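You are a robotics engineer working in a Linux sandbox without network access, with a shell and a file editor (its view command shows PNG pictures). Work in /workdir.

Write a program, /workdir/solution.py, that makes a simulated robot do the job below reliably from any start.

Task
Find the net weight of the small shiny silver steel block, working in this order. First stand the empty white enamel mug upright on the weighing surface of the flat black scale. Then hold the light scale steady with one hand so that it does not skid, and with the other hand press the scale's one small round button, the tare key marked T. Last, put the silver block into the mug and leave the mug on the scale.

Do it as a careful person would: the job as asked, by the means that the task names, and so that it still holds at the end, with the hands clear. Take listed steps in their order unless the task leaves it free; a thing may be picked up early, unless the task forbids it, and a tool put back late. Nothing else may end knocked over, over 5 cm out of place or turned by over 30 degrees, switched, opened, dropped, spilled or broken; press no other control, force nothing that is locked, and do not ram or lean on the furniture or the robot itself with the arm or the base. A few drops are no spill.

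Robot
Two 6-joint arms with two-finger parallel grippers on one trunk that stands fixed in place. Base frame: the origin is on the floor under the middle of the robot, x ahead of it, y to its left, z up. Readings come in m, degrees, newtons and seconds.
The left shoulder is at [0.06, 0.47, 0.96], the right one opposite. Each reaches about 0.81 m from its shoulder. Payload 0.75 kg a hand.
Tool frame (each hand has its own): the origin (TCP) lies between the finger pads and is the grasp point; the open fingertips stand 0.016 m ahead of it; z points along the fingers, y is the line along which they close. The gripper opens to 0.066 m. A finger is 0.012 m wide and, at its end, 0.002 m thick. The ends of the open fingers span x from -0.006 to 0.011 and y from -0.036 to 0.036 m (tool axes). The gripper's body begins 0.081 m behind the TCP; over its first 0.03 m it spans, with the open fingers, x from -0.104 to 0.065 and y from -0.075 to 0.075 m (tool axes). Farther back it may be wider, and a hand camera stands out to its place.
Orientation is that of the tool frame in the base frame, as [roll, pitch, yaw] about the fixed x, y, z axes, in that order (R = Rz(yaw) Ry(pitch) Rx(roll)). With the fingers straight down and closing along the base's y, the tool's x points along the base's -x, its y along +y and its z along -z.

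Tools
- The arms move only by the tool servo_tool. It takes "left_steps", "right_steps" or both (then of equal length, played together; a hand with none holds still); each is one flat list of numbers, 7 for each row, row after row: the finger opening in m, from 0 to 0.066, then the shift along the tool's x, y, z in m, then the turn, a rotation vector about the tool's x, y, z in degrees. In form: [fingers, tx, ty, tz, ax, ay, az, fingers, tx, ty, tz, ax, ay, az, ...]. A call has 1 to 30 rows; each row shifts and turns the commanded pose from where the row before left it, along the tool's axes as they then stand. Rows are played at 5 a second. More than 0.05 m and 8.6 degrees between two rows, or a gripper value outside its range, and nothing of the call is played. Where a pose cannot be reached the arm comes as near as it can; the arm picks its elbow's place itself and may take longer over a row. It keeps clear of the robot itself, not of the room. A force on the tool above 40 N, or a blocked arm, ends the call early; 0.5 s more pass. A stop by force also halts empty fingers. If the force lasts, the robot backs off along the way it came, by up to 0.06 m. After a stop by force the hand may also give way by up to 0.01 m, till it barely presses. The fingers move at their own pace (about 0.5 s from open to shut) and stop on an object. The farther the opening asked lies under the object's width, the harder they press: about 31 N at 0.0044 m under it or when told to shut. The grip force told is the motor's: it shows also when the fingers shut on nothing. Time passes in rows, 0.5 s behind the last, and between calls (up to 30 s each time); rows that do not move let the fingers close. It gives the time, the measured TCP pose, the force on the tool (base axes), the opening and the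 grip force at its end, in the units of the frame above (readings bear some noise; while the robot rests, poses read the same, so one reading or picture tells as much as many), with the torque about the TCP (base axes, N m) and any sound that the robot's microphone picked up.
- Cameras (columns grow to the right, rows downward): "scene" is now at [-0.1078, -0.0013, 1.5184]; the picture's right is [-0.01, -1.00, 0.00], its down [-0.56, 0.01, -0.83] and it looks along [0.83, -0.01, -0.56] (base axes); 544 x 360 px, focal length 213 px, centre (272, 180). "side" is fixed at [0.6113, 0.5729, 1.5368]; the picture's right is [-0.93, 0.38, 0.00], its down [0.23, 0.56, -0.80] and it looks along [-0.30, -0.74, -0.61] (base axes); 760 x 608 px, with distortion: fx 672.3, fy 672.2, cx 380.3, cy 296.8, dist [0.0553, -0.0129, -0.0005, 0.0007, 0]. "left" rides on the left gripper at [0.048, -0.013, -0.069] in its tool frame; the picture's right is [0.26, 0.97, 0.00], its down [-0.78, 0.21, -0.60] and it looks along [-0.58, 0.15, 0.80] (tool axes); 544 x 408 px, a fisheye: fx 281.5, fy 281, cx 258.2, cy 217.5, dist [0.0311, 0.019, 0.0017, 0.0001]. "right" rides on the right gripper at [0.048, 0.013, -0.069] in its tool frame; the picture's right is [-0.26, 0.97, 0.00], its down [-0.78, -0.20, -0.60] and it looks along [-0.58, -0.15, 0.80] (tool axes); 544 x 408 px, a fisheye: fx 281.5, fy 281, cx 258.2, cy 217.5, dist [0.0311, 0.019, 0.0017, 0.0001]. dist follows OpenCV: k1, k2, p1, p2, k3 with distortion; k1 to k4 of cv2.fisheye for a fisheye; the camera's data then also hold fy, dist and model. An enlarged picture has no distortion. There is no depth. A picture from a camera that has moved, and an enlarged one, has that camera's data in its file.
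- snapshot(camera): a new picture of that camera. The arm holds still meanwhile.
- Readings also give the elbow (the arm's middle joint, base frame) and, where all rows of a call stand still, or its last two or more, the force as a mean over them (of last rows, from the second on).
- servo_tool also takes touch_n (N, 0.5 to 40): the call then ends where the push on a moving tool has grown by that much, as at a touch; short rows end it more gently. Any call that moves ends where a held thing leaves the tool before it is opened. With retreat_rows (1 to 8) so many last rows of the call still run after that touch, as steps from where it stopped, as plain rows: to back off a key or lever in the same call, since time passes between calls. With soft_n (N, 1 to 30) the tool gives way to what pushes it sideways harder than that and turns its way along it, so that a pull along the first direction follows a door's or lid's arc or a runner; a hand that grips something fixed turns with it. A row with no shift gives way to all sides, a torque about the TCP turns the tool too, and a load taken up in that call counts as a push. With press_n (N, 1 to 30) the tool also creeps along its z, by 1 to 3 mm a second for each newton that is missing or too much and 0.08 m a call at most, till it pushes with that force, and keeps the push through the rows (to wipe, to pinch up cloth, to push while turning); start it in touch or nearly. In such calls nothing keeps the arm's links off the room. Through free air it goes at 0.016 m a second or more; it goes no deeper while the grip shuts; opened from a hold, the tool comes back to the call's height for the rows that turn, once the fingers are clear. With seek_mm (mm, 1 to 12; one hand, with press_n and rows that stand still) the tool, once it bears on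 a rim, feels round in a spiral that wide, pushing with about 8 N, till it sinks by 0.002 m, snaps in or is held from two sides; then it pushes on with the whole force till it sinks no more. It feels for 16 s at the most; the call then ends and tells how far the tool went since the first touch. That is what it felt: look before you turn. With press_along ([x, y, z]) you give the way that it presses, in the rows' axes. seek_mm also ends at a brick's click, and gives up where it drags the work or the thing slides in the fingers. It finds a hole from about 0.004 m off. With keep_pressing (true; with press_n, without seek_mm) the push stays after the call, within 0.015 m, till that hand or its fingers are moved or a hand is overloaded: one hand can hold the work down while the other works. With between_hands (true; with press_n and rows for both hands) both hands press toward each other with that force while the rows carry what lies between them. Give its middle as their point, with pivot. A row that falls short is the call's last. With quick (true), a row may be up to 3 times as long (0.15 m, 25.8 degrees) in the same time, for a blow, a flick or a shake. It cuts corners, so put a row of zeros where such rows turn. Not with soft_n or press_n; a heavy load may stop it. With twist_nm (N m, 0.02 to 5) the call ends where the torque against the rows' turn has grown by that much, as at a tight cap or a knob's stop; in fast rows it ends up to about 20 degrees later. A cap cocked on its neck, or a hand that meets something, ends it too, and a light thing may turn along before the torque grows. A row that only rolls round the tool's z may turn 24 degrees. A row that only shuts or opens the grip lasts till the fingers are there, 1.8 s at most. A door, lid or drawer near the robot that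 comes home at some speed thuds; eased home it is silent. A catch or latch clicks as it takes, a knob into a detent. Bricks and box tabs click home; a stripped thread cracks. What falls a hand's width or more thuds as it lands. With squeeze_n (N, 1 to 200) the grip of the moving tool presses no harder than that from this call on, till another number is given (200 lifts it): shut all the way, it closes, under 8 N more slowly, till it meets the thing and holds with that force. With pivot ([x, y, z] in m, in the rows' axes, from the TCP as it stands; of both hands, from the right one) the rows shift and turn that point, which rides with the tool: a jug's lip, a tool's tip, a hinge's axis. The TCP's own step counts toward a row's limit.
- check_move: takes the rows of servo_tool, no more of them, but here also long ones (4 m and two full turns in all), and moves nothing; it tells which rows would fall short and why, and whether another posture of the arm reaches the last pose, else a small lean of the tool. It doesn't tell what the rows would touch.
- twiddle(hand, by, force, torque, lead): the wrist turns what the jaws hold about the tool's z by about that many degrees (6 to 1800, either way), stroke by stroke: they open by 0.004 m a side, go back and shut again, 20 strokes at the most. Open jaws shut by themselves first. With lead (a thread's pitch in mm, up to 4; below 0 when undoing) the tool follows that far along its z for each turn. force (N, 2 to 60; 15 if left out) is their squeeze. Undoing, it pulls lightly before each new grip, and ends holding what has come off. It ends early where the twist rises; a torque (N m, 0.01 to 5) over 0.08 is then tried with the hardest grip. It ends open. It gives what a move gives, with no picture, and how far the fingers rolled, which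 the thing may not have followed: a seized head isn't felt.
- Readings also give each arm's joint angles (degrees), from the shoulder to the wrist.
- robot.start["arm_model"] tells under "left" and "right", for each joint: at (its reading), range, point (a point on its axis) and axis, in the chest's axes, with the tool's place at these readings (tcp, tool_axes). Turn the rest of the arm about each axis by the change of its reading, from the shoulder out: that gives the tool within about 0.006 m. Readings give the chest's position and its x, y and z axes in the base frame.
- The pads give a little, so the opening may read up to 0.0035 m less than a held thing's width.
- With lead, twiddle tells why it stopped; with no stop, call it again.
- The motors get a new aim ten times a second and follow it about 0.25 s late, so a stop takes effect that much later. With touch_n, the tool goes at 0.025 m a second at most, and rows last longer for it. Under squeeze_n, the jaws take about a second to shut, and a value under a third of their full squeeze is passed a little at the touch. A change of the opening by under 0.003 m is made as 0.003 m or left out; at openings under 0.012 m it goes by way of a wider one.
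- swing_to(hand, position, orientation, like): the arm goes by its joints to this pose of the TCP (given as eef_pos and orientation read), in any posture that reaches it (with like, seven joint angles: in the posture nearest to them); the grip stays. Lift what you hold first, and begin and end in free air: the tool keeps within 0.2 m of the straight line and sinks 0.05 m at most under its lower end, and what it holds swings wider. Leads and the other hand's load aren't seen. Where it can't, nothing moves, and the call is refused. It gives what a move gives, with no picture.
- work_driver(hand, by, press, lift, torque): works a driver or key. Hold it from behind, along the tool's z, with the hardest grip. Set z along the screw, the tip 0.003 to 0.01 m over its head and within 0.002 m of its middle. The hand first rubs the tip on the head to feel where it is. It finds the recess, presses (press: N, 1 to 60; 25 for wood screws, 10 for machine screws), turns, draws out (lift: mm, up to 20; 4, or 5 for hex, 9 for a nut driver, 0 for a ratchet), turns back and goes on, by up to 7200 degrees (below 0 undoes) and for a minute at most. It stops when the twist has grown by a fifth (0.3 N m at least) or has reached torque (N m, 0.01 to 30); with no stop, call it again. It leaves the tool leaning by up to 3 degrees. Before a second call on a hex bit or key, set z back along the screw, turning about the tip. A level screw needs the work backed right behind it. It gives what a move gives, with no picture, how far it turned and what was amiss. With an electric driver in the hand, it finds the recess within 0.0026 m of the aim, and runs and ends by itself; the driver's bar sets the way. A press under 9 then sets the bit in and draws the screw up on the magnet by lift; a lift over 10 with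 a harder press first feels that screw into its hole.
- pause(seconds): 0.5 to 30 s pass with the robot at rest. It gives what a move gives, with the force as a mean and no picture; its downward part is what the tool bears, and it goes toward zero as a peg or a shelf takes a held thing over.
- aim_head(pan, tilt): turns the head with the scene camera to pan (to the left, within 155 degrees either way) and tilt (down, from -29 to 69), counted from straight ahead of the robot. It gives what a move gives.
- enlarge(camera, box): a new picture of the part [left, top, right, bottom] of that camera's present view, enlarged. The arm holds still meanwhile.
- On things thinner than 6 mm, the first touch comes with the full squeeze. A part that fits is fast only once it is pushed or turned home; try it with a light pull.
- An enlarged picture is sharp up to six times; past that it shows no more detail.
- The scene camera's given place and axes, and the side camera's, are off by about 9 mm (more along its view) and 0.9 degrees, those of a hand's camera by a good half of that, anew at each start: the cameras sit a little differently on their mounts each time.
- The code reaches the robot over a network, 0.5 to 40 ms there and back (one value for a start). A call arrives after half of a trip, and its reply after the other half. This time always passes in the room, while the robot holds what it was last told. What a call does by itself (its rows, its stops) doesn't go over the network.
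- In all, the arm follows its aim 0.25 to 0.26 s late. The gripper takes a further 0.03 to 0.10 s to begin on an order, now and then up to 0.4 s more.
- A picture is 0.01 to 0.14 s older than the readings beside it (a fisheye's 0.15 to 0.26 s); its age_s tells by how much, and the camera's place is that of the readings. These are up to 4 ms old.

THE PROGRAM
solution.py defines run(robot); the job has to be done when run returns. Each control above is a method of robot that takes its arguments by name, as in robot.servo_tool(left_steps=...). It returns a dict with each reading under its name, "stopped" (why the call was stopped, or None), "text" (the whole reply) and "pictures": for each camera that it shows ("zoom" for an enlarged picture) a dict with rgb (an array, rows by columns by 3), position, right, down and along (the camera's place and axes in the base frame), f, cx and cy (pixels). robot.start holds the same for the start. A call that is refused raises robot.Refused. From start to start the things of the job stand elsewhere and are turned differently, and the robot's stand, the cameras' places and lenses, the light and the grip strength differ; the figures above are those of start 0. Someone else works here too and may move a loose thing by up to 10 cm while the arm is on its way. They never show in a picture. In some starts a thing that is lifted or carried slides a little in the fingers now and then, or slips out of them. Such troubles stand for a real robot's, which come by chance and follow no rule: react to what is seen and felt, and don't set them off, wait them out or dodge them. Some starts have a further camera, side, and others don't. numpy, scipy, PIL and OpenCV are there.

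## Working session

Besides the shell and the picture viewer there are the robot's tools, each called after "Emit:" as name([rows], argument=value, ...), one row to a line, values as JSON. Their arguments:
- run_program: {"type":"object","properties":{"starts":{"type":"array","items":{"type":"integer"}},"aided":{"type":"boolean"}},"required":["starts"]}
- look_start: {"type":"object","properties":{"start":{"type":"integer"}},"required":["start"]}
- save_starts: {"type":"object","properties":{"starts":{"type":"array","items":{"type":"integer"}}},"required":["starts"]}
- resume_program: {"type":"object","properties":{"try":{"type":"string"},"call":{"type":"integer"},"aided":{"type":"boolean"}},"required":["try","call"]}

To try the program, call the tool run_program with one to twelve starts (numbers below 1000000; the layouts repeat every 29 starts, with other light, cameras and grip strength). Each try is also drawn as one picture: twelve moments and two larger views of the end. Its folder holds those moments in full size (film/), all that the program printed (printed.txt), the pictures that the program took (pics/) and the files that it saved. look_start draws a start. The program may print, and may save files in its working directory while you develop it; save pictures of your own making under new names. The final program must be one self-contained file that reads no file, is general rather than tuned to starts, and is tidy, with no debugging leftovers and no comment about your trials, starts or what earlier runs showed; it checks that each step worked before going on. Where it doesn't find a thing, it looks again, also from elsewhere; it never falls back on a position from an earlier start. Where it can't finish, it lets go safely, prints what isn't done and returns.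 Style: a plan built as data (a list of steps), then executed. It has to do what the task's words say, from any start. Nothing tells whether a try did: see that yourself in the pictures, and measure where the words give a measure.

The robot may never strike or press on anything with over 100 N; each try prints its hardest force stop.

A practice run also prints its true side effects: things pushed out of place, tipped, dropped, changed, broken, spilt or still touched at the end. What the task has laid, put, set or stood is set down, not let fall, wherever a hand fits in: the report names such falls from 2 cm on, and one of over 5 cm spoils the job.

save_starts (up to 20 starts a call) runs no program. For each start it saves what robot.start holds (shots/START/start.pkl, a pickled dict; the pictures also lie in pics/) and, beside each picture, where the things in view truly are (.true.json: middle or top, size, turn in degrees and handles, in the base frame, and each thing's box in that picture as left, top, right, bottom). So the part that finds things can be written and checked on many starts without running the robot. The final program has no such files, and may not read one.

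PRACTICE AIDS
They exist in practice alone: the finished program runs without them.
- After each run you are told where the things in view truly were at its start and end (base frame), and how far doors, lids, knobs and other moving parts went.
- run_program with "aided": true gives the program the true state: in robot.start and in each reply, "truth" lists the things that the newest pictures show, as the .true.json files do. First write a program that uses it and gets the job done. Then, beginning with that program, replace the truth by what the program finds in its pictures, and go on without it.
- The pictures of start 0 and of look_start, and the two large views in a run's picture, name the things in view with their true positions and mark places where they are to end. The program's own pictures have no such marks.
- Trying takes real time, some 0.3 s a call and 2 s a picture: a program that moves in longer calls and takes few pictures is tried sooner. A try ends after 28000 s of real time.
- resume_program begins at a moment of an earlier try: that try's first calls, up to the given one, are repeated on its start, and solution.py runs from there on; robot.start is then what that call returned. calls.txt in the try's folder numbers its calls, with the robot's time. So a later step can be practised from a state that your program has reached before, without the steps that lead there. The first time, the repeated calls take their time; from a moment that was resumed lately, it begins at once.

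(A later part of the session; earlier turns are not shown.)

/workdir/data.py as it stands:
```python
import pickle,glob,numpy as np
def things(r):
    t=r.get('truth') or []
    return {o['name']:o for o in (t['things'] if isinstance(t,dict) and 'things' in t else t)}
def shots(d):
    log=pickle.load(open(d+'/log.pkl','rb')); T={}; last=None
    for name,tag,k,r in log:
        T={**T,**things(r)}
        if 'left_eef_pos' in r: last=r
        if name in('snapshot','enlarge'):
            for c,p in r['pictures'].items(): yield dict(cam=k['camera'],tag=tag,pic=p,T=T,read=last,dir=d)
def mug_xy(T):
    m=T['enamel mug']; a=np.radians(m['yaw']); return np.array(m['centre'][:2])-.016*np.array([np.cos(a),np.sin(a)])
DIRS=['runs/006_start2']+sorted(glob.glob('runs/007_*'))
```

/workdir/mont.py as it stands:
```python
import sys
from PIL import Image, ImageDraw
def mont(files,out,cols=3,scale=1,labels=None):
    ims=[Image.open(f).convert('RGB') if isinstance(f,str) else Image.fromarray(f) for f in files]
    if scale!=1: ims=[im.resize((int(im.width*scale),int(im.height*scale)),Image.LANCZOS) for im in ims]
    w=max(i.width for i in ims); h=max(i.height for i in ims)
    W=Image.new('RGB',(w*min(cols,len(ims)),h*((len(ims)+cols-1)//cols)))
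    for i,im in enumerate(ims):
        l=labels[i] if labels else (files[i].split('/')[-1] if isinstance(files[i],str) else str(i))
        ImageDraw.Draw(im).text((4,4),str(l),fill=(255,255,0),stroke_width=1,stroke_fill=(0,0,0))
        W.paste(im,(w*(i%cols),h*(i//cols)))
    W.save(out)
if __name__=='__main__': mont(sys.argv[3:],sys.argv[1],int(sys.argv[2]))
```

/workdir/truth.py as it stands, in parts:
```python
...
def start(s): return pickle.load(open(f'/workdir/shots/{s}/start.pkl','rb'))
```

Emit:
run_program(starts=[1017,1018,1019,1021,1023,1006], aided=true)

```text
start 1017: the program ran to its end; ended at 171 s after 134 calls; force stops 0; side effects: none; picture: runs/036_start1017/film.png
truly, at the start (base frame, m): enamel mug middle [0.33, -0.127, 0.94], turned 172.0 degrees; parts scale pan top [0.535, 0.074, 0.918], turned 7.0 degrees; parts scale middle [0.537, 0.056, 0.909], turned 7.0 degrees; hydraulic shop press middle [-2.18, -0.57, 0.765], turned 90.0 degrees; parts scale tare button middle [0.603, -0.022, 0.919], slid to -0.0 (shut 0.0, open 0.002); steel spacer block middle [0.306, -0.042, 0.907], turned 83.0 degrees; finishing rag middle [0.533, 0.264, 0.902], its own corners [[0.613, 0.228, 0.901], [0.609, 0.228, 0.903], [0.46, 0.231, 0.901], [0.457, 0.234, 0.901]], 55% lying open; dial gauge plunger middle [0.55, -0.39, 1.054], slid to -0.0 (shut 0.0, open 0.03); powder coated bracket middle [0.34, 0.45, 0.917], turned 100.0 degrees
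truly, at the end (base frame, m): enamel mug middle [0.519, 0.085, 0.958], turned -150.0 degrees; parts scale pan top [0.535, 0.073, 0.918], turned 8.0 degrees; parts scale middle [0.537, 0.055, 0.909], turned 8.0 degrees; hydraulic shop press middle [-2.18, -0.57, 0.765], turned 90.0 degrees; parts scale tare button middle [0.603, -0.022, 0.919], slid to -0.0 (shut 0.0, open 0.002); steel spacer block middle [0.534, 0.11, 0.943], turned 126.0 degrees; powder coated bracket middle [0.34, 0.45, 0.917], turned 100.0 degrees; tinned lug on a board middle [0.4, -0.47, 0.911], turned -90.0 degrees; gummed carburetor middle [0.42, 0.55, 0.926], turned 105.0 degrees; dial gauge plunger middle [0.55, -0.39, 1.054], slid to -0.0 (shut 0.0, open 0.03); wire splice with sleeve middle [0.4, -0.65, 0.907], turned 100.0 degrees; solder spool middle [0.5, -0.503, 0.914], turned -90.0 degrees; dial gauge stand middle [0.563, -0.39, 0.995], turned -90.0 degrees; finishing rag middle [0.533, 0.264, 0.902], its own corners [[0.613, 0.228, 0.901], [0.609, 0.228, 0.903], [0.46, 0.231, 0.901], [0.457, 0.234, 0.901]], 55% lying open; rusty coat hook middle [0.4, 0.8, 0.919], turned 110.0 degrees
truly, parts that move: parts scale tare button slides from 0 (shut) to 2 (open) mm: -0 at the start, -0 to 1.4 on the way, -0 at the end; dial gauge plunger slides from 0 (shut) to 30 (open) mm: -0 at the start, -0 to -0 on the way, -0 at the end; paint shaker switch turns from 0 (shut) to 50 (open) degrees: -0 at the start, -0 to -0 on the way, -0 at the end; paint shaker cradle turns from -40 (shut) to 40 (open) degrees: -40 at the start, -40 to -40 on the way, -40 at the end; tape drawer slides from 0 (shut) to 328 (open) mm: 0 at the start, 0 to 0 on the way, 0 at the end; ultrasonic cleaner switch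 turns from 0 (shut) to 50 (open) degrees: -0 at the start, -0 to -0 on the way, -0 at the end; screwdriver drawer slides from 0 (shut) to 328 (open) mm: -0 at the start, -0 to -0 on the way, -0 at the end; soldering station dial turns from 0 (shut) to 200 (open) degrees: 0 at the start, 0 to 0 on the way, 0 at the end
Done; the display shows a net weight of 140 g.

start 1018: the program ran to its end; ended at 246 s after 177 calls; force stops 0; side effects: none; picture: runs/036_start1018/film.png
truly, at the start (base frame, m): enamel mug middle [0.408, -0.115, 0.94], turned 177.0 degrees; parts scale pan top [0.493, 0.069, 0.918], turned 134.0 degrees; parts scale middle [0.506, 0.082, 0.909], turned 134.0 degrees; hydraulic shop press middle [-2.18, -0.57, 0.765], turned 90.0 degrees; parts scale tare button middle [0.529, 0.181, 0.919], slid to -0.0 (shut 0.0, open 0.002); steel spacer block middle [0.332, -0.003, 0.907], turned 16.0 degrees; tinned lug on a board middle [0.4, -0.47, 0.911], turned -90.0 degrees; dial gauge plunger middle [0.55, -0.39, 1.054], slid to -0.0 (shut 0.0, open 0.03); solder spool middle [0.5, -0.503, 0.914], turned -90.0 degrees; wire splice with sleeve middle [0.4, -0.65, 0.907], turned 100.0 degrees; dial gauge stand middle [0.563, -0.39, 0.995], turned -90.0 degrees; finishing rag middle [0.533, 0.264, 0.902], its own corners [[0.613, 0.228, 0.901], [0.609, 0.228, 0.903], [0.46, 0.231, 0.901], [0.457, 0.234, 0.901]], 55% lying open; powder coated bracket middle [0.34, 0.45, 0.917], turned 100.0 degrees
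truly, at the end (base frame, m): enamel mug middle [0.485, 0.064, 0.958], turned -161.0 degrees; parts scale pan top [0.494, 0.07, 0.918], turned 135.0 degrees; parts scale middle [0.507, 0.083, 0.909], turned 135.0 degrees; hydraulic shop press middle [-2.18, -0.57, 0.765], turned 90.0 degrees; parts scale tare button middle [0.529, 0.182, 0.919], slid to -0.0 (shut 0.0, open 0.002); steel spacer block middle [0.507, 0.06, 0.942], turned 112.0 degrees; powder coated bracket middle [0.34, 0.45, 0.917], turned 100.0 degrees; tinned lug on a board middle [0.4, -0.47, 0.911], turned -90.0 degrees; gummed carburetor middle [0.42, 0.55, 0.926], turned 105.0 degrees; dial gauge plunger middle [0.55, -0.39, 1.054], slid to -0.0 (shut 0.0, open 0.03); wire splice with sleeve middle [0.4, -0.65, 0.907], turned 100.0 degrees; solder spool middle [0.5, -0.503, 0.914], turned -90.0 degrees; dial gauge stand middle [0.563, -0.39, 0.995], turned -90.0 degrees; finishing rag middle [0.533, 0.264, 0.902], its own corners [[0.613, 0.228, 0.901], [0.609, 0.228, 0.903], [0.46, 0.231, 0.901], [0.457, 0.234, 0.901]], 55% lying open; rusty coat hook middle [0.4, 0.8, 0.919], turned 110.0 degrees
truly, parts that move: parts scale tare button slides from 0 (shut) to 2 (open) mm: -0 at the start, -0 to 1.9 on the way, -0 at the end; dial gauge plunger slides from 0 (shut) to 30 (open) mm: -0 at the start, -0 to -0 on the way, -0 at the end; paint shaker switch turns from 0 (shut) to 50 (open) degrees: -0 at the start, -0 to -0 on the way, -0 at the end; paint shaker cradle turns from -40 (shut) to 40 (open) degrees: -40 at the start, -40 to -40 on the way, -40 at the end; tape drawer slides from 0 (shut) to 328 (open) mm: 0 at the start, 0 to 0 on the way, 0 at the end; screwdriver drawer slides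 from 0 (shut) to 328 (open) mm: -0 at the start, -0 to -0 on the way, -0 at the end; soldering station dial turns from 0 (shut) to 200 (open) degrees: 0 at the start, 0 to 0 on the way, 0 at the end; ultrasonic cleaner switch turns from 0 (shut) to 50 (open) degrees: -0 at the start, -0 to -0 on the way, -0 at the end
Trying to stand the mug on the scale: the mug is not where it was
Done; the display shows a net weight of 140 g.

start 1019: the program ran to its end; ended at 194 s after 142 calls; force stops 0; side effects: none; picture: runs/036_start1019/film.png
truly, at the start (base frame, m): enamel mug middle [0.407, -0.09, 0.94], turned 138.0 degrees; parts scale pan top [0.472, 0.112, 0.918], turned -173.0 degrees; parts scale middle [0.47, 0.13, 0.909], turned -173.0 degrees; hydraulic shop press middle [-2.18, -0.52, 0.765], turned 90.0 degrees; parts scale tare button middle [0.405, 0.209, 0.919], slid to -0.0 (shut 0.0, open 0.002); steel spacer block middle [0.339, 0.158, 0.907], turned 97.0 degrees; tinned lug on a board middle [0.4, -0.42, 0.911], turned -90.0 degrees; wire splice with sleeve middle [0.4, -0.6, 0.907], turned 100.0 degrees; dial gauge plunger middle [0.55, -0.34, 1.054], slid to -0.0 (shut 0.0, open 0.03); solder spool middle [0.5, -0.453, 0.914], turned -90.0 degrees; dial gauge stand middle [0.563, -0.34, 0.995], turned -90.0 degrees; finishing rag middle [0.533, 0.314, 0.902], its own corners [[0.613, 0.278, 0.901], [0.609, 0.278, 0.903], [0.46, 0.281, 0.901], [0.457, 0.284, 0.901]], 55% lying open; tapper spindle middle [0.46, -0.86, 1.06], slid to 0.0 (shut 0.0, open 0.012)
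truly, at the end (base frame, m): enamel mug middle [0.454, 0.112, 0.958], turned -152.0 degrees; parts scale pan top [0.472, 0.112, 0.918], turned -173.0 degrees; parts scale middle [0.47, 0.13, 0.909], turned -173.0 degrees; hydraulic shop press middle [-2.18, -0.52, 0.765], turned 90.0 degrees; parts scale tare button middle [0.405, 0.209, 0.919], slid to -0.0 (shut 0.0, open 0.002); steel spacer block middle [0.478, 0.108, 0.938], turned -129.0 degrees; powder coated bracket middle [0.34, 0.5, 0.917], turned 100.0 degrees; tinned lug on a board middle [0.4, -0.42, 0.911], turned -90.0 degrees; gummed carburetor middle [0.42, 0.6, 0.926], turned 105.0 degrees; wire splice with sleeve middle [0.4, -0.6, 0.907], turned 100.0 degrees; dial gauge plunger middle [0.55, -0.34, 1.054], slid to -0.0 (shut 0.0, open 0.03); solder spool middle [0.5, -0.453, 0.914], turned -90.0 degrees; dial gauge stand middle [0.563, -0.34, 0.995], turned -90.0 degrees; finishing rag middle [0.533, 0.314, 0.902], its own corners [[0.613, 0.278, 0.901], [0.609, 0.278, 0.903], [0.46, 0.281, 0.901], [0.457, 0.284, 0.901]], 55% lying open
truly, parts that move: parts scale tare button slides from 0 (shut) to 2 (open) mm: -0 at the start, -0 to 1.3 on the way, -0 at the end; dial gauge plunger slides from 0 (shut) to 30 (open) mm: -0 at the start, -0 to -0 on the way, -0 at the end; tapper spindle slides from 0 (shut) to 12 (open) mm: 0 at the start, 0 to 0 on the way, 0 at the end; paint shaker switch turns from 0 (shut) to 50 (open) degrees: -0 at the start, -0 to -0 on the way, -0 at the end; tape drawer slides from 0 (shut) to 328 (open) mm: 0 at the start, 0 to 0 on the way, 0 at the end; ultrasonic cleaner switch turns from 0 (shut) to 50 (open) degrees: -0 at the start, -0 to -0 on the way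, -0 at the end; paint shaker cradle turns from -40 (shut) to 40 (open) degrees: -40 at the start, -40 to -40 on the way, -40 at the end; screwdriver drawer slides from 0 (shut) to 328 (open) mm: -0 at the start, -0 to -0 on the way, -0 at the end
Done; the display shows a net weight of 140 g.

start 1021: the program ran to its end; ended at 233 s after 166 calls; force stops 0; side effects: none; picture: runs/036_start1021/film.png
truly, at the start (base frame, m): enamel mug middle [0.42, 0.021, 0.94], turned 148.0 degrees; parts scale pan top [0.534, 0.258, 0.918], turned -2.0 degrees; parts scale middle [0.533, 0.24, 0.909], turned -2.0 degrees; parts scale tare button middle [0.586, 0.152, 0.919], slid to -0.0 (shut 0.0, open 0.002); steel spacer block middle [0.303, 0.291, 0.907], turned 59.0 degrees; wire splice with sleeve middle [0.4, -0.45, 0.907], turned 100.0 degrees; tapper spindle middle [0.46, -0.71, 1.06], slid to 0.0 (shut 0.0, open 0.012); tinned lug on a board middle [0.4, -0.27, 0.911], turned -90.0 degrees; tapper crank middle [0.46, -0.769, 1.151], turned to 0.0 degrees (shut 0.0, open 4320.0); solder spool middle [0.5, -0.303, 0.914], turned -90.0 degrees; dial gauge plunger middle [0.55, -0.19, 1.054], slid to -0.0 (shut 0.0, open 0.03); finishing rag middle [0.533, 0.464, 0.902], its own corners [[0.613, 0.428, 0.901], [0.609, 0.428, 0.903], [0.46, 0.431, 0.901], [0.457, 0.434, 0.901]], 55% lying open; paint shaker switch middle [0.654, 0.21, 0.929], turned to -0.0 degrees (shut 0.0, open 50.0); marker drawer middle [0.476, -0.548, 0.765], slid to 0.0 (shut 0.0, open 0.328); powder coated bracket middle [0.34, 0.65, 0.917], turned 100.0 degrees; dial gauge stand middle [0.563, -0.19, 0.995], turned -90.0 degrees
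truly, at the end (base frame, m): enamel mug middle [0.518, 0.268, 0.958], turned -137.0 degrees; parts scale pan top [0.534, 0.258, 0.918], turned -2.0 degrees; parts scale middle [0.533, 0.24, 0.909], turned -2.0 degrees; parts scale tare button middle [0.586, 0.152, 0.919], slid to -0.0 (shut 0.0, open 0.002); steel spacer block middle [0.532, 0.275, 0.929], turned 174.0 degrees; wire splice with sleeve middle [0.4, -0.45, 0.907], turned 100.0 degrees; powder coated bracket middle [0.34, 0.65, 0.917], turned 100.0 degrees; tapper spindle middle [0.46, -0.71, 1.06], slid to 0.0 (shut 0.0, open 0.012); tinned lug on a board middle [0.4, -0.27, 0.911], turned -90.0 degrees; tapper crank middle [0.46, -0.769, 1.151], turned to 0.0 degrees (shut 0.0, open 4320.0); finishing rag middle [0.533, 0.464, 0.902], its own corners [[0.613, 0.428, 0.901], [0.609, 0.428, 0.903], [0.46, 0.431, 0.901], [0.457, 0.434, 0.901]], 55% lying open; gummed carburetor middle [0.42, 0.75, 0.926], turned 105.0 degrees; solder spool middle [0.5, -0.303, 0.914], turned -90.0 degrees; dial gauge plunger middle [0.55, -0.19, 1.054], slid to -0.0 (shut 0.0, open 0.03)
truly, parts that move: parts scale tare button slides from 0 (shut) to 2 (open) mm: -0 at the start, -0 to 1.1 on the way, -0 at the end; tapper spindle slides from 0 (shut) to 12 (open) mm: 0 at the start, 0 to 0 on the way, 0 at the end; tapper crank turns from 0 (shut) to 4320 (open) degrees: 0 at the start, 0 to 0 on the way, 0 at the end; dial gauge plunger slides from 0 (shut) to 30 (open) mm: -0 at the start, -0 to -0 on the way, -0 at the end; paint shaker switch turns from 0 (shut) to 50 (open) degrees: -0 at the start, -0 to -0 on the way, -0 at the end; marker drawer slides from 0 (shut) to 328 (open) mm: 0 at the start, 0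 to 0 on the way, 0 at the end; paint shaker cradle turns from -40 (shut) to 40 (open) degrees: -40 at the start, -40 to -40 on the way, -40 at the end; ultrasonic cleaner switch turns from 0 (shut) to 50 (open) degrees: -0 at the start, -0 to -0 on the way, -0 at the end
Done; the display shows a net weight of 140 g.

start 1023: the program ran to its end; ended at 240 s after 173 calls; force stops 0; side effects: none; picture: runs/036_start1023/film.png
truly, at the start (base frame, m): enamel mug middle [0.405, -0.138, 0.94], turned -168.0 degrees; parts scale pan top [0.495, 0.119, 0.918], turned 116.0 degrees; parts scale middle [0.511, 0.127, 0.909], turned 116.0 degrees; parts scale tare button middle [0.564, 0.214, 0.919], slid to -0.0 (shut 0.0, open 0.002); steel spacer block middle [0.297, 0.106, 0.907], turned 81.0 degrees; dial gauge plunger middle [0.55, -0.34, 1.054], slid to -0.0 (shut 0.0, open 0.03); finishing rag middle [0.533, 0.314, 0.902], its own corners [[0.613, 0.278, 0.901], [0.609, 0.278, 0.903], [0.46, 0.281, 0.901], [0.457, 0.284, 0.901]], 55% lying open; tinned lug on a board middle [0.4, -0.42, 0.911], turned -90.0 degrees; soldering iron lead middle [0.624, -0.194, 0.906]; dial gauge stand middle [0.563, -0.34, 0.995], turned -90.0 degrees
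truly, at the end (base frame, m): enamel mug middle [0.481, 0.121, 0.958], turned -160.0 degrees; parts scale pan top [0.496, 0.119, 0.918], turned 117.0 degrees; parts scale middle [0.512, 0.127, 0.909], turned 117.0 degrees; parts scale tare button middle [0.564, 0.215, 0.919], slid to -0.0 (shut 0.0, open 0.002); steel spacer block middle [0.504, 0.114, 0.943], turned -43.0 degrees; powder coated bracket middle [0.34, 0.5, 0.917], turned 100.0 degrees; tinned lug on a board middle [0.4, -0.42, 0.911], turned -90.0 degrees; gummed carburetor middle [0.42, 0.6, 0.926], turned 105.0 degrees; wire splice with sleeve middle [0.4, -0.6, 0.907], turned 100.0 degrees; dial gauge plunger middle [0.55, -0.34, 1.054], slid to -0.0 (shut 0.0, open 0.03); solder spool middle [0.5, -0.453, 0.914], turned -90.0 degrees; dial gauge stand middle [0.563, -0.34, 0.995], turned -90.0 degrees; finishing rag middle [0.533, 0.314, 0.902], its own corners [[0.613, 0.278, 0.901], [0.609, 0.278, 0.903], [0.46, 0.281, 0.901], [0.457, 0.284, 0.901]], 55% lying open
truly, parts that move: parts scale tare button slides from 0 (shut) to 2 (open) mm: -0 at the start, -0 to 1.6 on the way, -0 at the end; dial gauge plunger slides from 0 (shut) to 30 (open) mm: -0 at the start, -0 to -0 on the way, -0 at the end; paint shaker switch turns from 0 (shut) to 50 (open) degrees: -0 at the start, -0 to -0 on the way, -0 at the end; paint shaker cradle turns from -40 (shut) to 40 (open) degrees: -40 at the start, -40 to -40 on the way, -40 at the end; tape drawer slides from 0 (shut) to 328 (open) mm: 0 at the start, 0 to 0 on the way, 0 at the end; screwdriver drawer slides from 0 (shut) to 328 (open) mm: -0 at the start, -0 to -0 on the way, -0 at the end; soldering station dial turns from 0 (shut) to 200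 (open) degrees: 0 at the start, 0 to 0 on the way, 0 at the end; ultrasonic cleaner switch turns from 0 (shut) to 50 (open) degrees: -0 at the start, -0 to -0 on the way, -0 at the end
Trying to stand the mug on the scale: the mug is not where it was
Done; the display shows a net weight of 140 g.

start 1006: the program ran to its end; ended at 254 s after 184 calls; force stops 0; side effects: none; picture: runs/036_start1006/film.png
truly, at the start (base frame, m): enamel mug middle [0.348, -0.019, 0.94], turned -170.0 degrees; parts scale pan top [0.503, 0.217, 0.918], turned 11.0 degrees; parts scale middle [0.506, 0.199, 0.909], turned 11.0 degrees; parts scale tare button middle [0.577, 0.125, 0.919], slid to -0.0 (shut 0.0, open 0.002); steel spacer block middle [0.344, 0.098, 0.907], turned 107.0 degrees; wire splice with sleeve middle [0.4, -0.55, 0.907], turned 100.0 degrees; tinned lug on a board middle [0.4, -0.37, 0.911], turned -90.0 degrees; dial gauge plunger middle [0.55, -0.29, 1.054], slid to -0.0 (shut 0.0, open 0.03); solder spool middle [0.5, -0.403, 0.914], turned -90.0 degrees; dial gauge stand middle [0.563, -0.29, 0.995], turned -90.0 degrees; tapper spindle middle [0.46, -0.81, 1.06], slid to 0.0 (shut 0.0, open 0.012); finishing rag middle [0.533, 0.364, 0.902], its own corners [[0.613, 0.328, 0.901], [0.609, 0.328, 0.903], [0.46, 0.331, 0.901], [0.457, 0.334, 0.901]], 55% lying open; powder coated bracket middle [0.34, 0.55, 0.917], turned 100.0 degrees; tapper crank middle [0.46, -0.869, 1.151], turned to 0.0 degrees (shut 0.0, open 4320.0); paint shaker switch middle [0.654, 0.11, 0.929], turned to -0.0 degrees (shut 0.0, open 50.0)
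truly, at the end (base frame, m): enamel mug middle [0.48, 0.228, 0.958], turned -157.0 degrees; parts scale pan top [0.503, 0.217, 0.918], turned 11.0 degrees; parts scale middle [0.506, 0.199, 0.909], turned 11.0 degrees; parts scale tare button middle [0.577, 0.125, 0.919], slid to -0.0 (shut 0.0, open 0.002); steel spacer block middle [0.497, 0.233, 0.929], turned 162.0 degrees; powder coated bracket middle [0.34, 0.55, 0.917], turned 100.0 degrees; wire splice with sleeve middle [0.4, -0.55, 0.907], turned 100.0 degrees; tinned lug on a board middle [0.4, -0.37, 0.911], turned -90.0 degrees; gummed carburetor middle [0.42, 0.65, 0.926], turned 105.0 degrees; solder spool middle [0.5, -0.403, 0.914], turned -90.0 degrees; dial gauge plunger middle [0.55, -0.29, 1.054], slid to -0.0 (shut 0.0, open 0.03); finishing rag middle [0.533, 0.364, 0.902], its own corners [[0.613, 0.328, 0.901], [0.609, 0.328, 0.903], [0.46, 0.331, 0.901], [0.457, 0.334, 0.901]], 55% lying open; tapper spindle middle [0.46, -0.81, 1.06], slid to 0.0 (shut 0.0, open 0.012); dial gauge stand middle [0.563, -0.29, 0.995], turned -90.0 degrees
truly, parts that move: parts scale tare button slides from 0 (shut) to 2 (open) mm: -0 at the start, -0 to 1.3 on the way, -0 at the end; dial gauge plunger slides from 0 (shut) to 30 (open) mm: -0 at the start, -0 to -0 on the way, -0 at the end; tapper spindle slides from 0 (shut) to 12 (open) mm: 0 at the start, 0 to 0 on the way, 0 at the end; tapper crank turns from 0 (shut) to 4320 (open) degrees: 0 at the start, 0 to 0 on the way, 0 at the end; paint shaker switch turns from 0 (shut) to 50 (open) degrees: -0 at the start, -0 to -0 on the way, -0 at the end; ultrasonic cleaner switch turns from 0 (shut) to 50 (open) degrees: -0 at the start, -0 to -0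 on the way, -0 at the end; tape drawer slides from 0 (shut) to 328 (open) mm: 0 at the start, 0 to 0 on the way, 0 at the end; paint shaker cradle turns from -40 (shut) to 40 (open) degrees: -40 at the start, -40 to -40 on the way, -40 at the end
Trying to put the block into the mug: the block is not where it was
Done; the display shows a net weight of 140 g.
```

```bash
cd /workdir && ./sm 036; cat tr.py; for d in runs/036_*; do echo $d; python tr.py $d 2 | cut -c1-150 | head -30; done
```

```text
== runs/036_start1006 184 calls
150 150.1 READ weigh 0;175 181.3 MEASURE l block FAILED;175 181.3 SETBACK the block is not where it was;241 248.4 READ weigh 140;
== runs/036_start1017 134 calls
126 115.8 READ weigh 0;181 169.8 READ weigh 140;
== runs/036_start1018 177 calls
 26 25.6 MEASURE r mug FAILED; 26 25.6 SETBACK the mug is not where it was;169 160.1 READ weigh 0;236 237.8 READ weigh 140;
== runs/036_start1019 142 calls
138 127.8 READ weigh 0;196 192.8 READ weigh 140;
== runs/036_start1021 166 calls
157 160.8 READ weigh 0;219 226.9 READ weigh 140;
== runs/036_start1023 173 calls
 26 26.3 MEASURE r mug FAILED; 26 26.3 SETBACK the mug is not where it was;168 166.5 READ weigh 0;230 234.4 READ weigh 140;
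# true motion of the three things in an aided run: tr.py RUN [threshold mm]
import pickle,sys,numpy as np
from data import *
last={}; th=float(sys.argv[2]) if len(sys.argv)>2 else 2
for i,(n,t,k,r) in enumerate(pickle.load(open(sys.argv[1]+'/log.pkl','rb'))):
    T=things(r)
    for name in('enamel mug','parts scale','steel spacer block'):
        if name in T:
            o=T[name]; p=np.array([*(mug_xy(T) if 'mug' in name else o['centre'][:2]),o['centre'][2]])*1e3
            if name not in last or np.linalg.norm(p-last[name])>th:
                if len(sys.argv)<4 or int(sys.argv[3])<=i+1<=int(sys.argv[4]): print(i+1,n[:5],name.split()[-1],p.round().astype(int),o['yaw'],o['tilt'])
                last[name]=p
runs/036_start1006
1 swing mug [364 -16 940] -170.0 0
1 swing scale [506 199 909] 11.0 0
1 swing block [344  98 907] 107.0 0
32 servo mug [368 -16 940] -164.0 0
33 servo mug [368 -15 978] -166.0 1
34 servo mug [385  20 982] -165.0 1
35 servo mug [421  91 990] -163.0 1
36 servo mug [457 161 990] -160.0 1
37 servo mug [496 234 989] -157.0 1
41 servo mug [491 232 975] -157.0 1
42 servo mug [491 233 972] -157.0 1
43 servo mug [494 235 967] -157.0 1
44 servo mug [494 234 961] -157.0 1
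45 servo mug [494 233 959] -157.0 1
171 servo block [346  73 907] 107.0 0
172 pause block [351  18 907] 108.0 0
211 servo block [ 494  231 1052] 159.0 30
212 servo block [ 497  232 1037] 160.0 30
217 servo block [ 497  232 1015] 160.0 30
218 servo block [498 231 997] 160.0 29
219 servo block [499 230 977] 160.0 29
220 servo block [500 231 972] 160.0 29
221 servo block [501 231 968] 160.0 29
222 servo block [501 233 965] 160.0 29
223 servo block [502 231 963] 160.0 29
224 servo block [497 233 929] 162.0 0
runs/036_start1017
1 swing mug [ 346 -129  940] 172.0 0
1 swing scale [537  56 909] 7.0 0
1 swing block [306 -42 907] 83.0 0
32 servo mug [ 353 -134  940] -178.0 1
33 servo mug [ 352 -130  980] -179.0 3
34 servo mug [386 -87 970] -174.0 3
35 servo mug [434 -27 986] -167.0 3
36 servo mug [482  31 983] -160.0 3
37 servo mug [528  92 981] -153.0 3
41 servo mug [524  93 965] -153.0 3
42 servo mug [527  91 961] -153.0 3
44 servo mug [529  90 959] -153.0 2
45 servo mug [532  90 959] -152.0 2
48 servo mug [531  93 958] -151.0 0
157 servo block [308 -43 908] 83.0 0
158 servo block [ 517  104 1056] -39.0 69
159 servo block [ 533   96 1047] -41.0 71
164 servo block [ 531   90 1019] -39.0 71
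165 servo block [535  85 998] -39.0 71
166 servo block [540  83 977] -40.0 71
167 servo block [541  82 970] -40.0 71
168 servo block [545  82 969] -40.0 71
169 servo mug [534  93 958] -149.0 0
169 servo block [534 110 943] 127.0 111
runs/036_start1018
1 swing mug [ 424 -116  940] 177.0 0
1 swing scale [506  82 909] 134.0 0
1 swing block [332  -3 907] 16.0 0
22 servo mug [391 -65 940] 177.0 0
57 servo mug [396 -66 940] -176.0 0
58 servo mug [396 -66 981] -177.0 2
59 servo mug [408 -52 970] -176.0 3
60 servo mug [453   7 985] -168.0 2
61 servo mug [500  70 984] -160.0 2
65 servo mug [492  70 980] -160.0 2
66 servo mug [494  70 971] -160.0 2
67 servo mug [496  69 966] -160.0 3
68 servo mug [496  68 959] -160.0 2
69 servo mug [498  67 959] -160.0 2
72 servo mug [500  69 958] -159.0 0
205 servo block [ 503   70 1024] 139.0 68
206 servo block [ 500   72 1048] 142.0 72
211 servo block [ 502   67 1023] 142.0 72
212 servo block [507  62 998] 142.0 72
213 servo block [511  59 976] 141.0 71
214 servo block [514  59 970] 141.0 71
215 servo block [516  57 970] 141.0 72
216 servo block [513  58 968] 141.0 71
217 servo block [512  58 965] 141.0 71
218 servo block [515  56 967] 141.0 72
219 servo mug [502  68 958] -161.0 0
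219 servo block [509  59 942] 109.0 90
220 servo mug [500  69 958] -161.0 0
220 servo block [507  60 942] 112.0 90
runs/036_start1019
1 swing mug [ 419 -101  940] 138.0 0
1 swing scale [470 130 909] -173.0 0
1 swing block [339 158 907] 97.0 0
32 servo mug [ 424 -103  940] 145.0 0
33 servo mug [421 -96 974] 144.0 2
34 servo mug [436 -32 970] 164.0 3
35 servo mug [453  41 975] -176.0 3
36 servo mug [471 120 977] -154.0 3
40 servo mug [463 121 966] -153.0 3
41 servo mug [466 118 959] -154.0 3
42 servo mug [468 117 959] -153.0 1
170 servo block [ 466  120 1052] -130.0 60
171 servo block [ 466  121 1045] -129.0 61
176 servo block [ 470  118 1027] -129.0 62
177 servo block [ 474  112 1001] -129.0 62
178 servo block [476 110 983] -129.0 62
179 servo block [478 110 978] -129.0 62
180 servo block [478 110 972] -129.0 62
181 servo block [478 110 969] -129.0 62
182 servo mug [469 119 958] -154.0 0
182 servo block [481 109 968] -129.0 62
185 servo block [478 108 938] -129.0 53
runs/036_start1021
1 swing mug [434  13 940] 148.0 0
1 swing scale [533 240 909] -2.0 0
1 swing block [303 291 907] 59.0 0
48 servo mug [436  14 940] 151.0 0
49 servo mug [436  13 987] 150.0 0
50 servo mug [446  31 982] 155.0 0
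51 servo mug [472 107 991] 177.0 1
52 servo mug [499 189 990] -160.0 0
53 servo mug [526 277 989] -136.0 0
57 servo mug [525 275 976] -136.0 1
58 servo mug [525 274 973] -137.0 1
59 servo mug [526 276 968] -136.0 0
60 servo mug [526 277 961] -137.0 0
61 servo mug [527 279 958] -137.0 0
192 servo block [ 521  280 1052] 169.0 54
193 servo block [ 525  278 1034] 170.0 55
198 servo block [531 277 992] 171.0 55
199 servo block [534 276 973] 170.0 56
200 servo block [534 276 969] 170.0 56
201 servo block [536 277 964] 170.0 55
202 servo mug [530 279 958] -137.0 0
202 servo block [533 275 929] 174.0 0
runs/036_start1023
1 swing mug [ 421 -135  940] -168.0 0
1 swing scale [511 127 909] 116.0 0
1 swing block [297 106 907] 81.0 0
22 servo mug [417 -83 940] -168.0 0
23 pause mug [414 -50 940] -168.0 0
59 servo mug [417 -51 940] -165.0 1
60 servo mug [417 -50 988] -164.0 1
61 servo mug [433 -14 979] -164.0 2
62 servo mug [464  54 990] -162.0 1
63 servo mug [498 121 993] -159.0 1
67 servo mug [491 126 985] -159.0 1
68 servo mug [492 122 972] -159.0 1
69 servo mug [494 122 966] -159.0 1
70 servo mug [497 122 963] -159.0 1
71 servo mug [498 123 958] -160.0 0
203 servo block [ 500  124 1050] -37.0 62
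204 servo block [ 500  124 1034] -38.0 63
209 servo block [503 118 996] -38.0 63
210 servo block [505 114 975] -37.0 64
211 servo block [508 115 969] -37.0 64
212 servo block [509 114 964] -38.0 63
213 servo block [507 111 943] -42.0 56
214 servo mug [496 126 958] -160.0 0
214 servo block [504 114 943] -43.0 55
```

```bash
cd /workdir && for s in 1017 1019; do ls runs/034_start$s/pics | grep png | tr '\n' ' '; echo; done; sed -n 66,112p runs/034_start1017/calls.txt | awk '{printf "%s:%s:%s ",$1,$2,substr($4,1,3)}'; echo; sed -n 20,42p runs/034_start1018/calls.txt | awk '{printf "%s:%s:%s ",$1,$2,substr($4,1,3)}'; echo;  sed -n 40,125p runs/034_start1019/calls.txt | awk '{printf "%s:%s:%s ",$1,$2,substr($4,1,3)}'
```

```text
000_left.png 000_right.png 000_scene.png 000_side.png 005_scene.png 006_zoom.png 011_left.png 016_left.png 020_left.png 035_zoom.png 050_zoom.png 055_right.png 061_left.png 066_left.png 067_zoom.png 070_left.png 071_zoom.png 082_right.png 083_zoom.png 110_zoom.png 115_right.png 124_left.png 129_left.png 130_zoom.png 133_left.png 134_zoom.png 146_right.png 147_zoom.png 150_right.png 151_zoom.png 175_zoom.png 176_zoom.png 177_zoom.png 182_left.png 186_left.png 191_left.png 192_zoom.png 203_left.png 217_zoom.png 218_zoom.png 
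000_left.png 000_right.png 000_scene.png 000_side.png 004_scene.png 005_zoom.png 010_left.png 015_left.png 020_left.png 040_zoom.png 053_zoom.png 058_right.png 068_left.png 078_right.png 084_zoom.png 089_left.png 094_left.png 099_left.png 108_zoom.png 120_zoom.png 125_right.png 134_left.png 143_right.png 144_zoom.png 148_right.png 149_zoom.png 158_left.png 159_zoom.png 162_left.png 163_zoom.png 188_zoom.png 189_zoom.png 190_zoom.png 194_left.png 199_left.png 205_left.png 206_zoom.png 217_left.png 230_zoom.png 231_zoom.png 
66:78.5:ser 67:79.6:ser 68:80.7:pau 69:80.7:sna 70:80.9:enl 71:82.5:ser 72:84.8:ser 73:85.9:ser 74:87.0:ser 75:87.9:ser 76:91.6:ser 77:92.6:pau 78:93.7:ser 79:94.8:ser 80:95.9:ser 81:97.0:ser 82:98.7:ser 83:100.0:ser 84:101.7:ser 85:102.8:ser 86:105.3:ser 87:106.0:swi 88:107.8:ser 89:108.7:ser 90:112.2:ser 91:112.9:swi 92:112.9:enl 93:117.6:ser 94:118.7:ser 95:119.7:pau 96:119.7:sna 97:121.7:ser 98:122.4:ser 99:125.5:ser 100:126.2:swi 101:129.6:ser 102:130.7:ser 103:131.7:pau 104:131.7:sna 105:133.9:ser 106:134.8:ser 107:135.8:pau 108:135.9:sna 109:136.0:enl 110:137.6:ser 111:138.6:pau 112:138.6:sna 
20:29.5:ser 21:30.4:ser 22:31.3:ser 23:32.3:ser 24:33.6:ser 25:34.9:ser 26:36.4:ser 27:38.0:ser 28:38.0:enl 29:39.1:ser 30:39.7:ser 31:40.5:swi 32:46.6:ser 33:47.6:ser 34:48.6:ser 35:49.6:ser 36:50.5:ser 37:51.9:ser 38:53.6:ser 39:54.3:ser 40:58.0:ser 41:58.8:swi 42:58.8:enl 
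40:48.5:ser 41:50.2:ser 42:51.0:ser 43:53.5:ser 44:54.3:swi 45:54.3:enl 46:59.2:ser 47:60.4:ser 48:61.4:pau 49:61.5:sna 50:63.3:ser 51:64.1:ser 52:67.6:ser 53:68.4:swi 54:72.2:ser 55:73.1:ser 56:74.1:pau 57:74.2:sna 58:76.7:ser 59:77.4:ser 60:80.6:ser 61:81.3:swi 62:85.2:ser 63:86.3:ser 64:87.3:pau 65:87.3:sna 66:89.3:ser 67:90.0:ser 68:93.2:ser 69:93.9:swi 70:93.9:enl 71:98.7:ser 72:99.6:ser 73:100.7:pau 74:100.7:sna 75:102.6:ser 76:103.5:ser 77:104.5:pau 78:104.6:sna 79:109.2:ser 80:110.2:ser 81:111.2:pau 82:111.3:sna 83:112.8:ser 84:113.9:ser 85:114.8:ser 86:115.8:ser 87:117.3:ser 88:118.5:ser 89:119.8:ser 90:119.8:enl 91:121.1:ser 92:122.1:ser 93:123.0:ser 94:124.0:ser 95:125.3:ser 96:127.0:ser 97:127.8:ser 98:130.3:ser 99:131.1:swi 100:131.1:enl 101:136.0:ser 102:137.2:ser 103:138.2:pau 104:138.2:sna 105:140.1:ser 106:140.8:ser 107:144.3:ser 108:145.1:swi 109:148.9:ser 110:149.8:ser 111:150.8:pau 112:150.9:sna 113:153.3:ser 114:154.1:ser 115:157.4:ser 116:158.2:swi 117:162.1:ser 118:163.0:ser 119:164.1:pau 120:164.1:sna 121:164.3:enl 122:165.7:ser 123:166.7:pau 124:166.7:sna 125:166.9:enl 
```

```bash
cd /workdir && a=runs/034_start1019/pics; b=runs/034_start1017/pics; python - <<E
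from mont import mont
mont(['$a/053_zoom.png','$a/058_right.png','$a/068_left.png','$a/078_right.png','$a/084_zoom.png','$a/120_zoom.png','$b/070_left.png','$b/082_right.png','$b/110_zoom.png'],'/tmp/b.png',3,0.9)
E
cat > solution.py <<'E'
def run(robot):
    print(robot.start["text"][:900])
E
```

```text
(no output)
```

View /tmp/b.png

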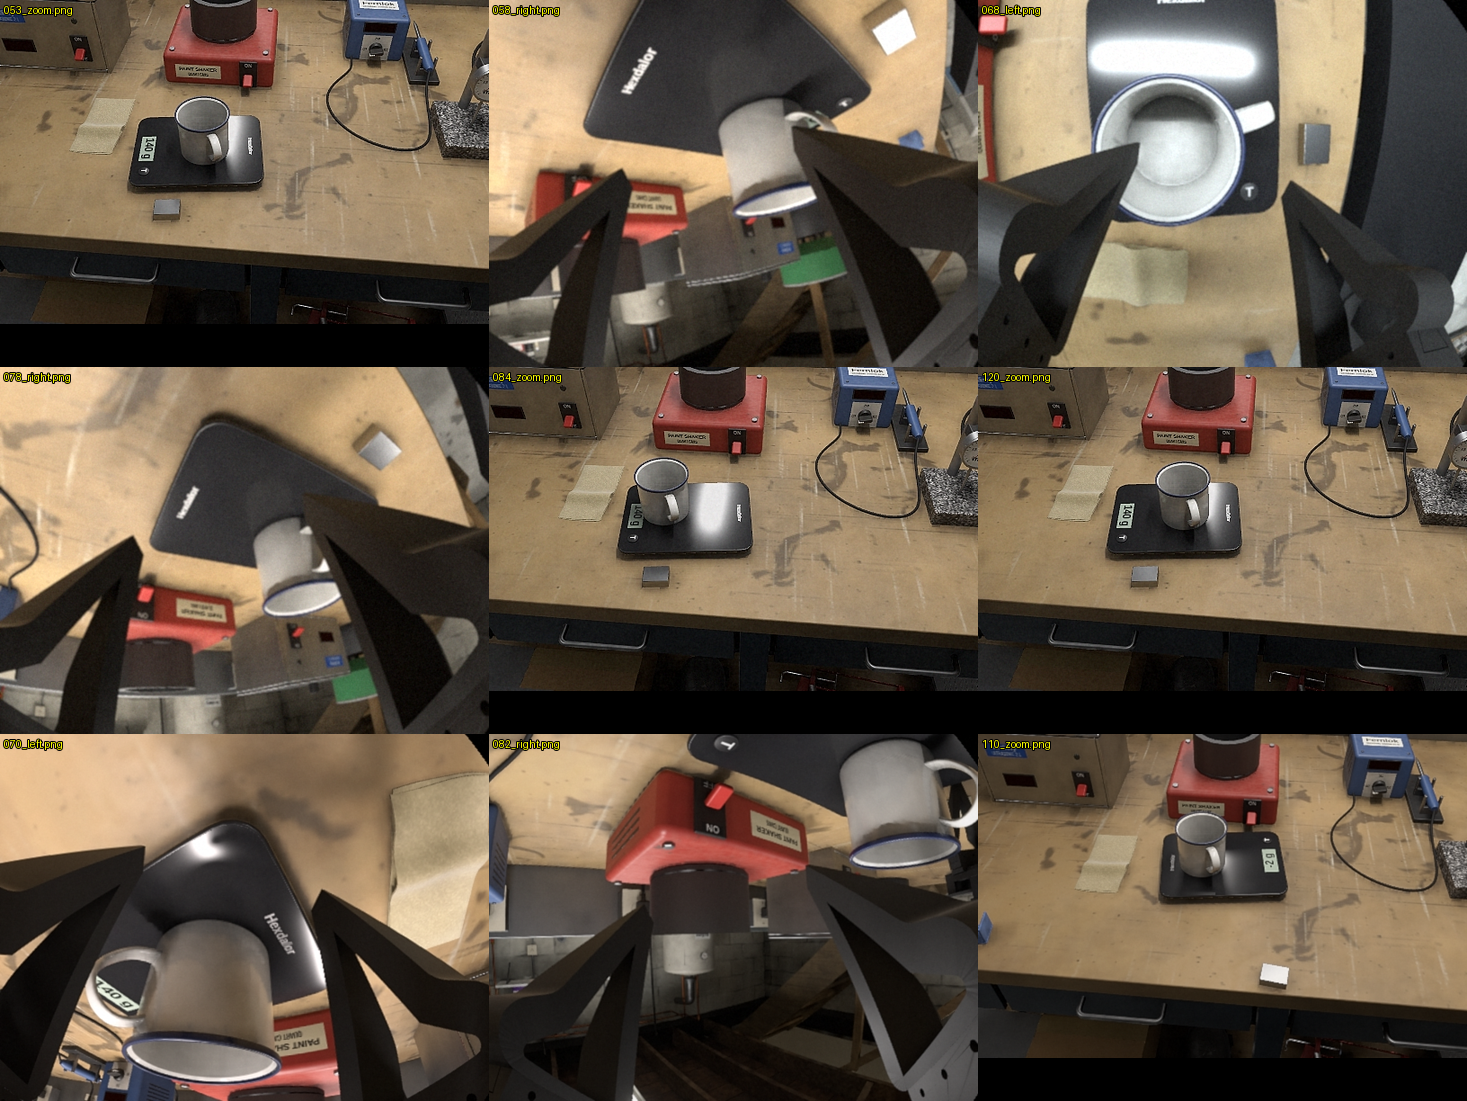

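Emit:
resume_program(try="034_start1018", call=30, aided=true)

```text
start 1018: the program ran to its end; ended at 40 s after 0 calls; force stops 1, the hardest at 40 N; side effects: shopmug is still touched; picture: runs/037_start1018/film.png
truly, at the start (base frame, m): enamel mug middle [0.408, -0.115, 0.94], turned 177.0 degrees; parts scale pan top [0.493, 0.069, 0.918], turned 134.0 degrees; parts scale middle [0.506, 0.082, 0.909], turned 134.0 degrees; hydraulic shop press middle [-2.18, -0.57, 0.765], turned 90.0 degrees; parts scale tare button middle [0.529, 0.181, 0.919], slid to -0.0 (shut 0.0, open 0.002); steel spacer block middle [0.332, -0.003, 0.907], turned 16.0 degrees; tinned lug on a board middle [0.4, -0.47, 0.911], turned -90.0 degrees; dial gauge plunger middle [0.55, -0.39, 1.054], slid to -0.0 (shut 0.0, open 0.03); solder spool middle [0.5, -0.503, 0.914], turned -90.0 degrees; wire splice with sleeve middle [0.4, -0.65, 0.907], turned 100.0 degrees; dial gauge stand middle [0.563, -0.39, 0.995], turned -90.0 degrees; finishing rag middle [0.533, 0.264, 0.902], its own corners [[0.613, 0.228, 0.901], [0.609, 0.228, 0.903], [0.46, 0.231, 0.901], [0.457, 0.234, 0.901]], 55% lying open; powder coated bracket middle [0.34, 0.45, 0.917], turned 100.0 degrees
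truly, at the end (base frame, m): enamel mug middle [0.474, 0.047, 0.967], turned -140.0 degrees; parts scale pan top [0.493, 0.069, 0.918], turned 134.0 degrees; parts scale middle [0.506, 0.082, 0.909], turned 134.0 degrees; hydraulic shop press middle [-2.18, -0.57, 0.765], turned 90.0 degrees; parts scale tare button middle [0.529, 0.181, 0.919], slid to -0.0 (shut 0.0, open 0.002); steel spacer block middle [0.332, -0.003, 0.907], turned 16.0 degrees; paint shaker switch middle [0.654, 0.01, 0.929], turned to -0.0 degrees (shut 0.0, open 50.0); finishing rag middle [0.533, 0.264, 0.902], its own corners [[0.613, 0.228, 0.901], [0.609, 0.228, 0.903], [0.46, 0.231, 0.901], [0.457, 0.234, 0.901]], 55% lying open; powder coated bracket middle [0.34, 0.45, 0.917], turned 100.0 degrees; tape drawer middle [0.476, 0.202, 0.765], slid to 0.0 (shut 0.0, open 0.328); gummed carburetor middle [0.42, 0.55, 0.926], turned 105.0 degrees; paint shaker cradle middle [0.78, 0.07, 1.001], turned to -40.0 degrees (shut -40.0, open 40.0); paint shaker middle [0.773, 0.07, 0.935], turned -90.0 degrees; ultrasonic cleaner switch middle [0.679, 0.35, 0.954], turned to -0.0 degrees (shut 0.0, open 50.0); soldering iron lead middle [0.624, -0.244, 0.906]; rusty coat hook middle [0.4, 0.8, 0.919], turned 110.0 degrees
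truly, parts that move: parts scale tare button slides from 0 (shut) to 2 (open) mm: -0 at the start, -0 to -0 on the way, -0 at the end; dial gauge plunger slides from 0 (shut) to 30 (open) mm: -0 at the start, -0 to -0 on the way, -0 at the end; paint shaker switch turns from 0 (shut) to 50 (open) degrees: -0 at the start, -0 to -0 on the way, -0 at the end; paint shaker cradle turns from -40 (shut) to 40 (open) degrees: -40 at the start, -40 to -40 on the way, -40 at the end; tape drawer slides from 0 (shut) to 328 (open) mm: 0 at the start, 0 to 0 on the way, 0 at the end; screwdriver drawer slides from 0 (shut) to 328 (open) mm: -0 at the start, -0 to -0 on the way, -0 at the end; soldering station dial turns from 0 (shut) to 200 (open) degrees: 0 at the start, 0 to 0 on the way, 0 at the end; ultrasonic cleaner switch turns from 0 (shut) to 50 (open) degrees: -0 at the start, -0 to -0 on the way, -0 at the end
t: 39.7
left_eef_pos: [0.2515, 0.47, 1.1561]
left_orientation: [180.0, -0.9, -179.8]
left_wrist_force: [-0.8, 0.5, 0.8]
left_torque: [-0.02, 0.02, 0.0]
left_width: 0.0659
left_gripper_force: 0.1
left_joint angles: [0.0, -27.8, 0.0, 97.8, 0.0, 111.0, 0.1]
left_elbow: [-0.0269, 0.47, 1.253]
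right_eef_pos: [0.4483, 0.0751, 1.0009]
right_orientation: [177.4, 37.6, -113.0]
right_wrist_force: [-0.3, 2.3, 0.3]
right_torque: [0.08, -0.16, -0.06]
right_width: 0.0047
right_gripper_force: 26.3
right_joint angles: [50.9, 45.2, 0.0, 39.1, 14.1, 60.6, -20.0]
right_elbow: [0.221, -0.2719, 1.1289]
right joints allow a turn about the tool's z of: [190.0, -150.0]
chest position: [0.0001, -0.0001, 0.9599]
chest axes: [[1.0, 0.0, 0.0], [0.0, 1.0, 0.0], [0.0, 0.0, 1.0]]
head pan, tilt: [5.0, 46.0]
stops so far: 1, the hardest at 40 N
stopped in row 1 (right hand): the force on the tool passed its limit at 40
```

```bash
cd /workdir && ./mk final && cmp lib.py solution.py && awk 'length>120' solution.py | wc -l && diff old/lib_ctx9.py solution.py
```

```text
1586 lib.py
0
846,847c846,847
<     def crowding(self, arm, poses, opening, touched=(), other=None):
<         """The cost of how near the arm comes to things, in the poses and on its way down to them."""
---
>     def crowding(self, arm, poses, opening, touched=(), other=None, doubt=0.0):
>         """The cost of how near the arm comes to things, which may lie off by doubt, in the poses and on its way."""
855c855
<                     cost += 5 * ramp(distance.min(axis=1), room, room / 7)
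---
>                     cost += 5 * ramp(distance.min(axis=1) - doubt, room, room / 7)
904c904
<     choice = bench.cheapest(arm, poses, cost, WIDE, hover=0, watch=target)
---
>     choice = bench.cheapest(arm, poses, cost, WIDE, hover=0, watch=target, doubt=0.02)
```

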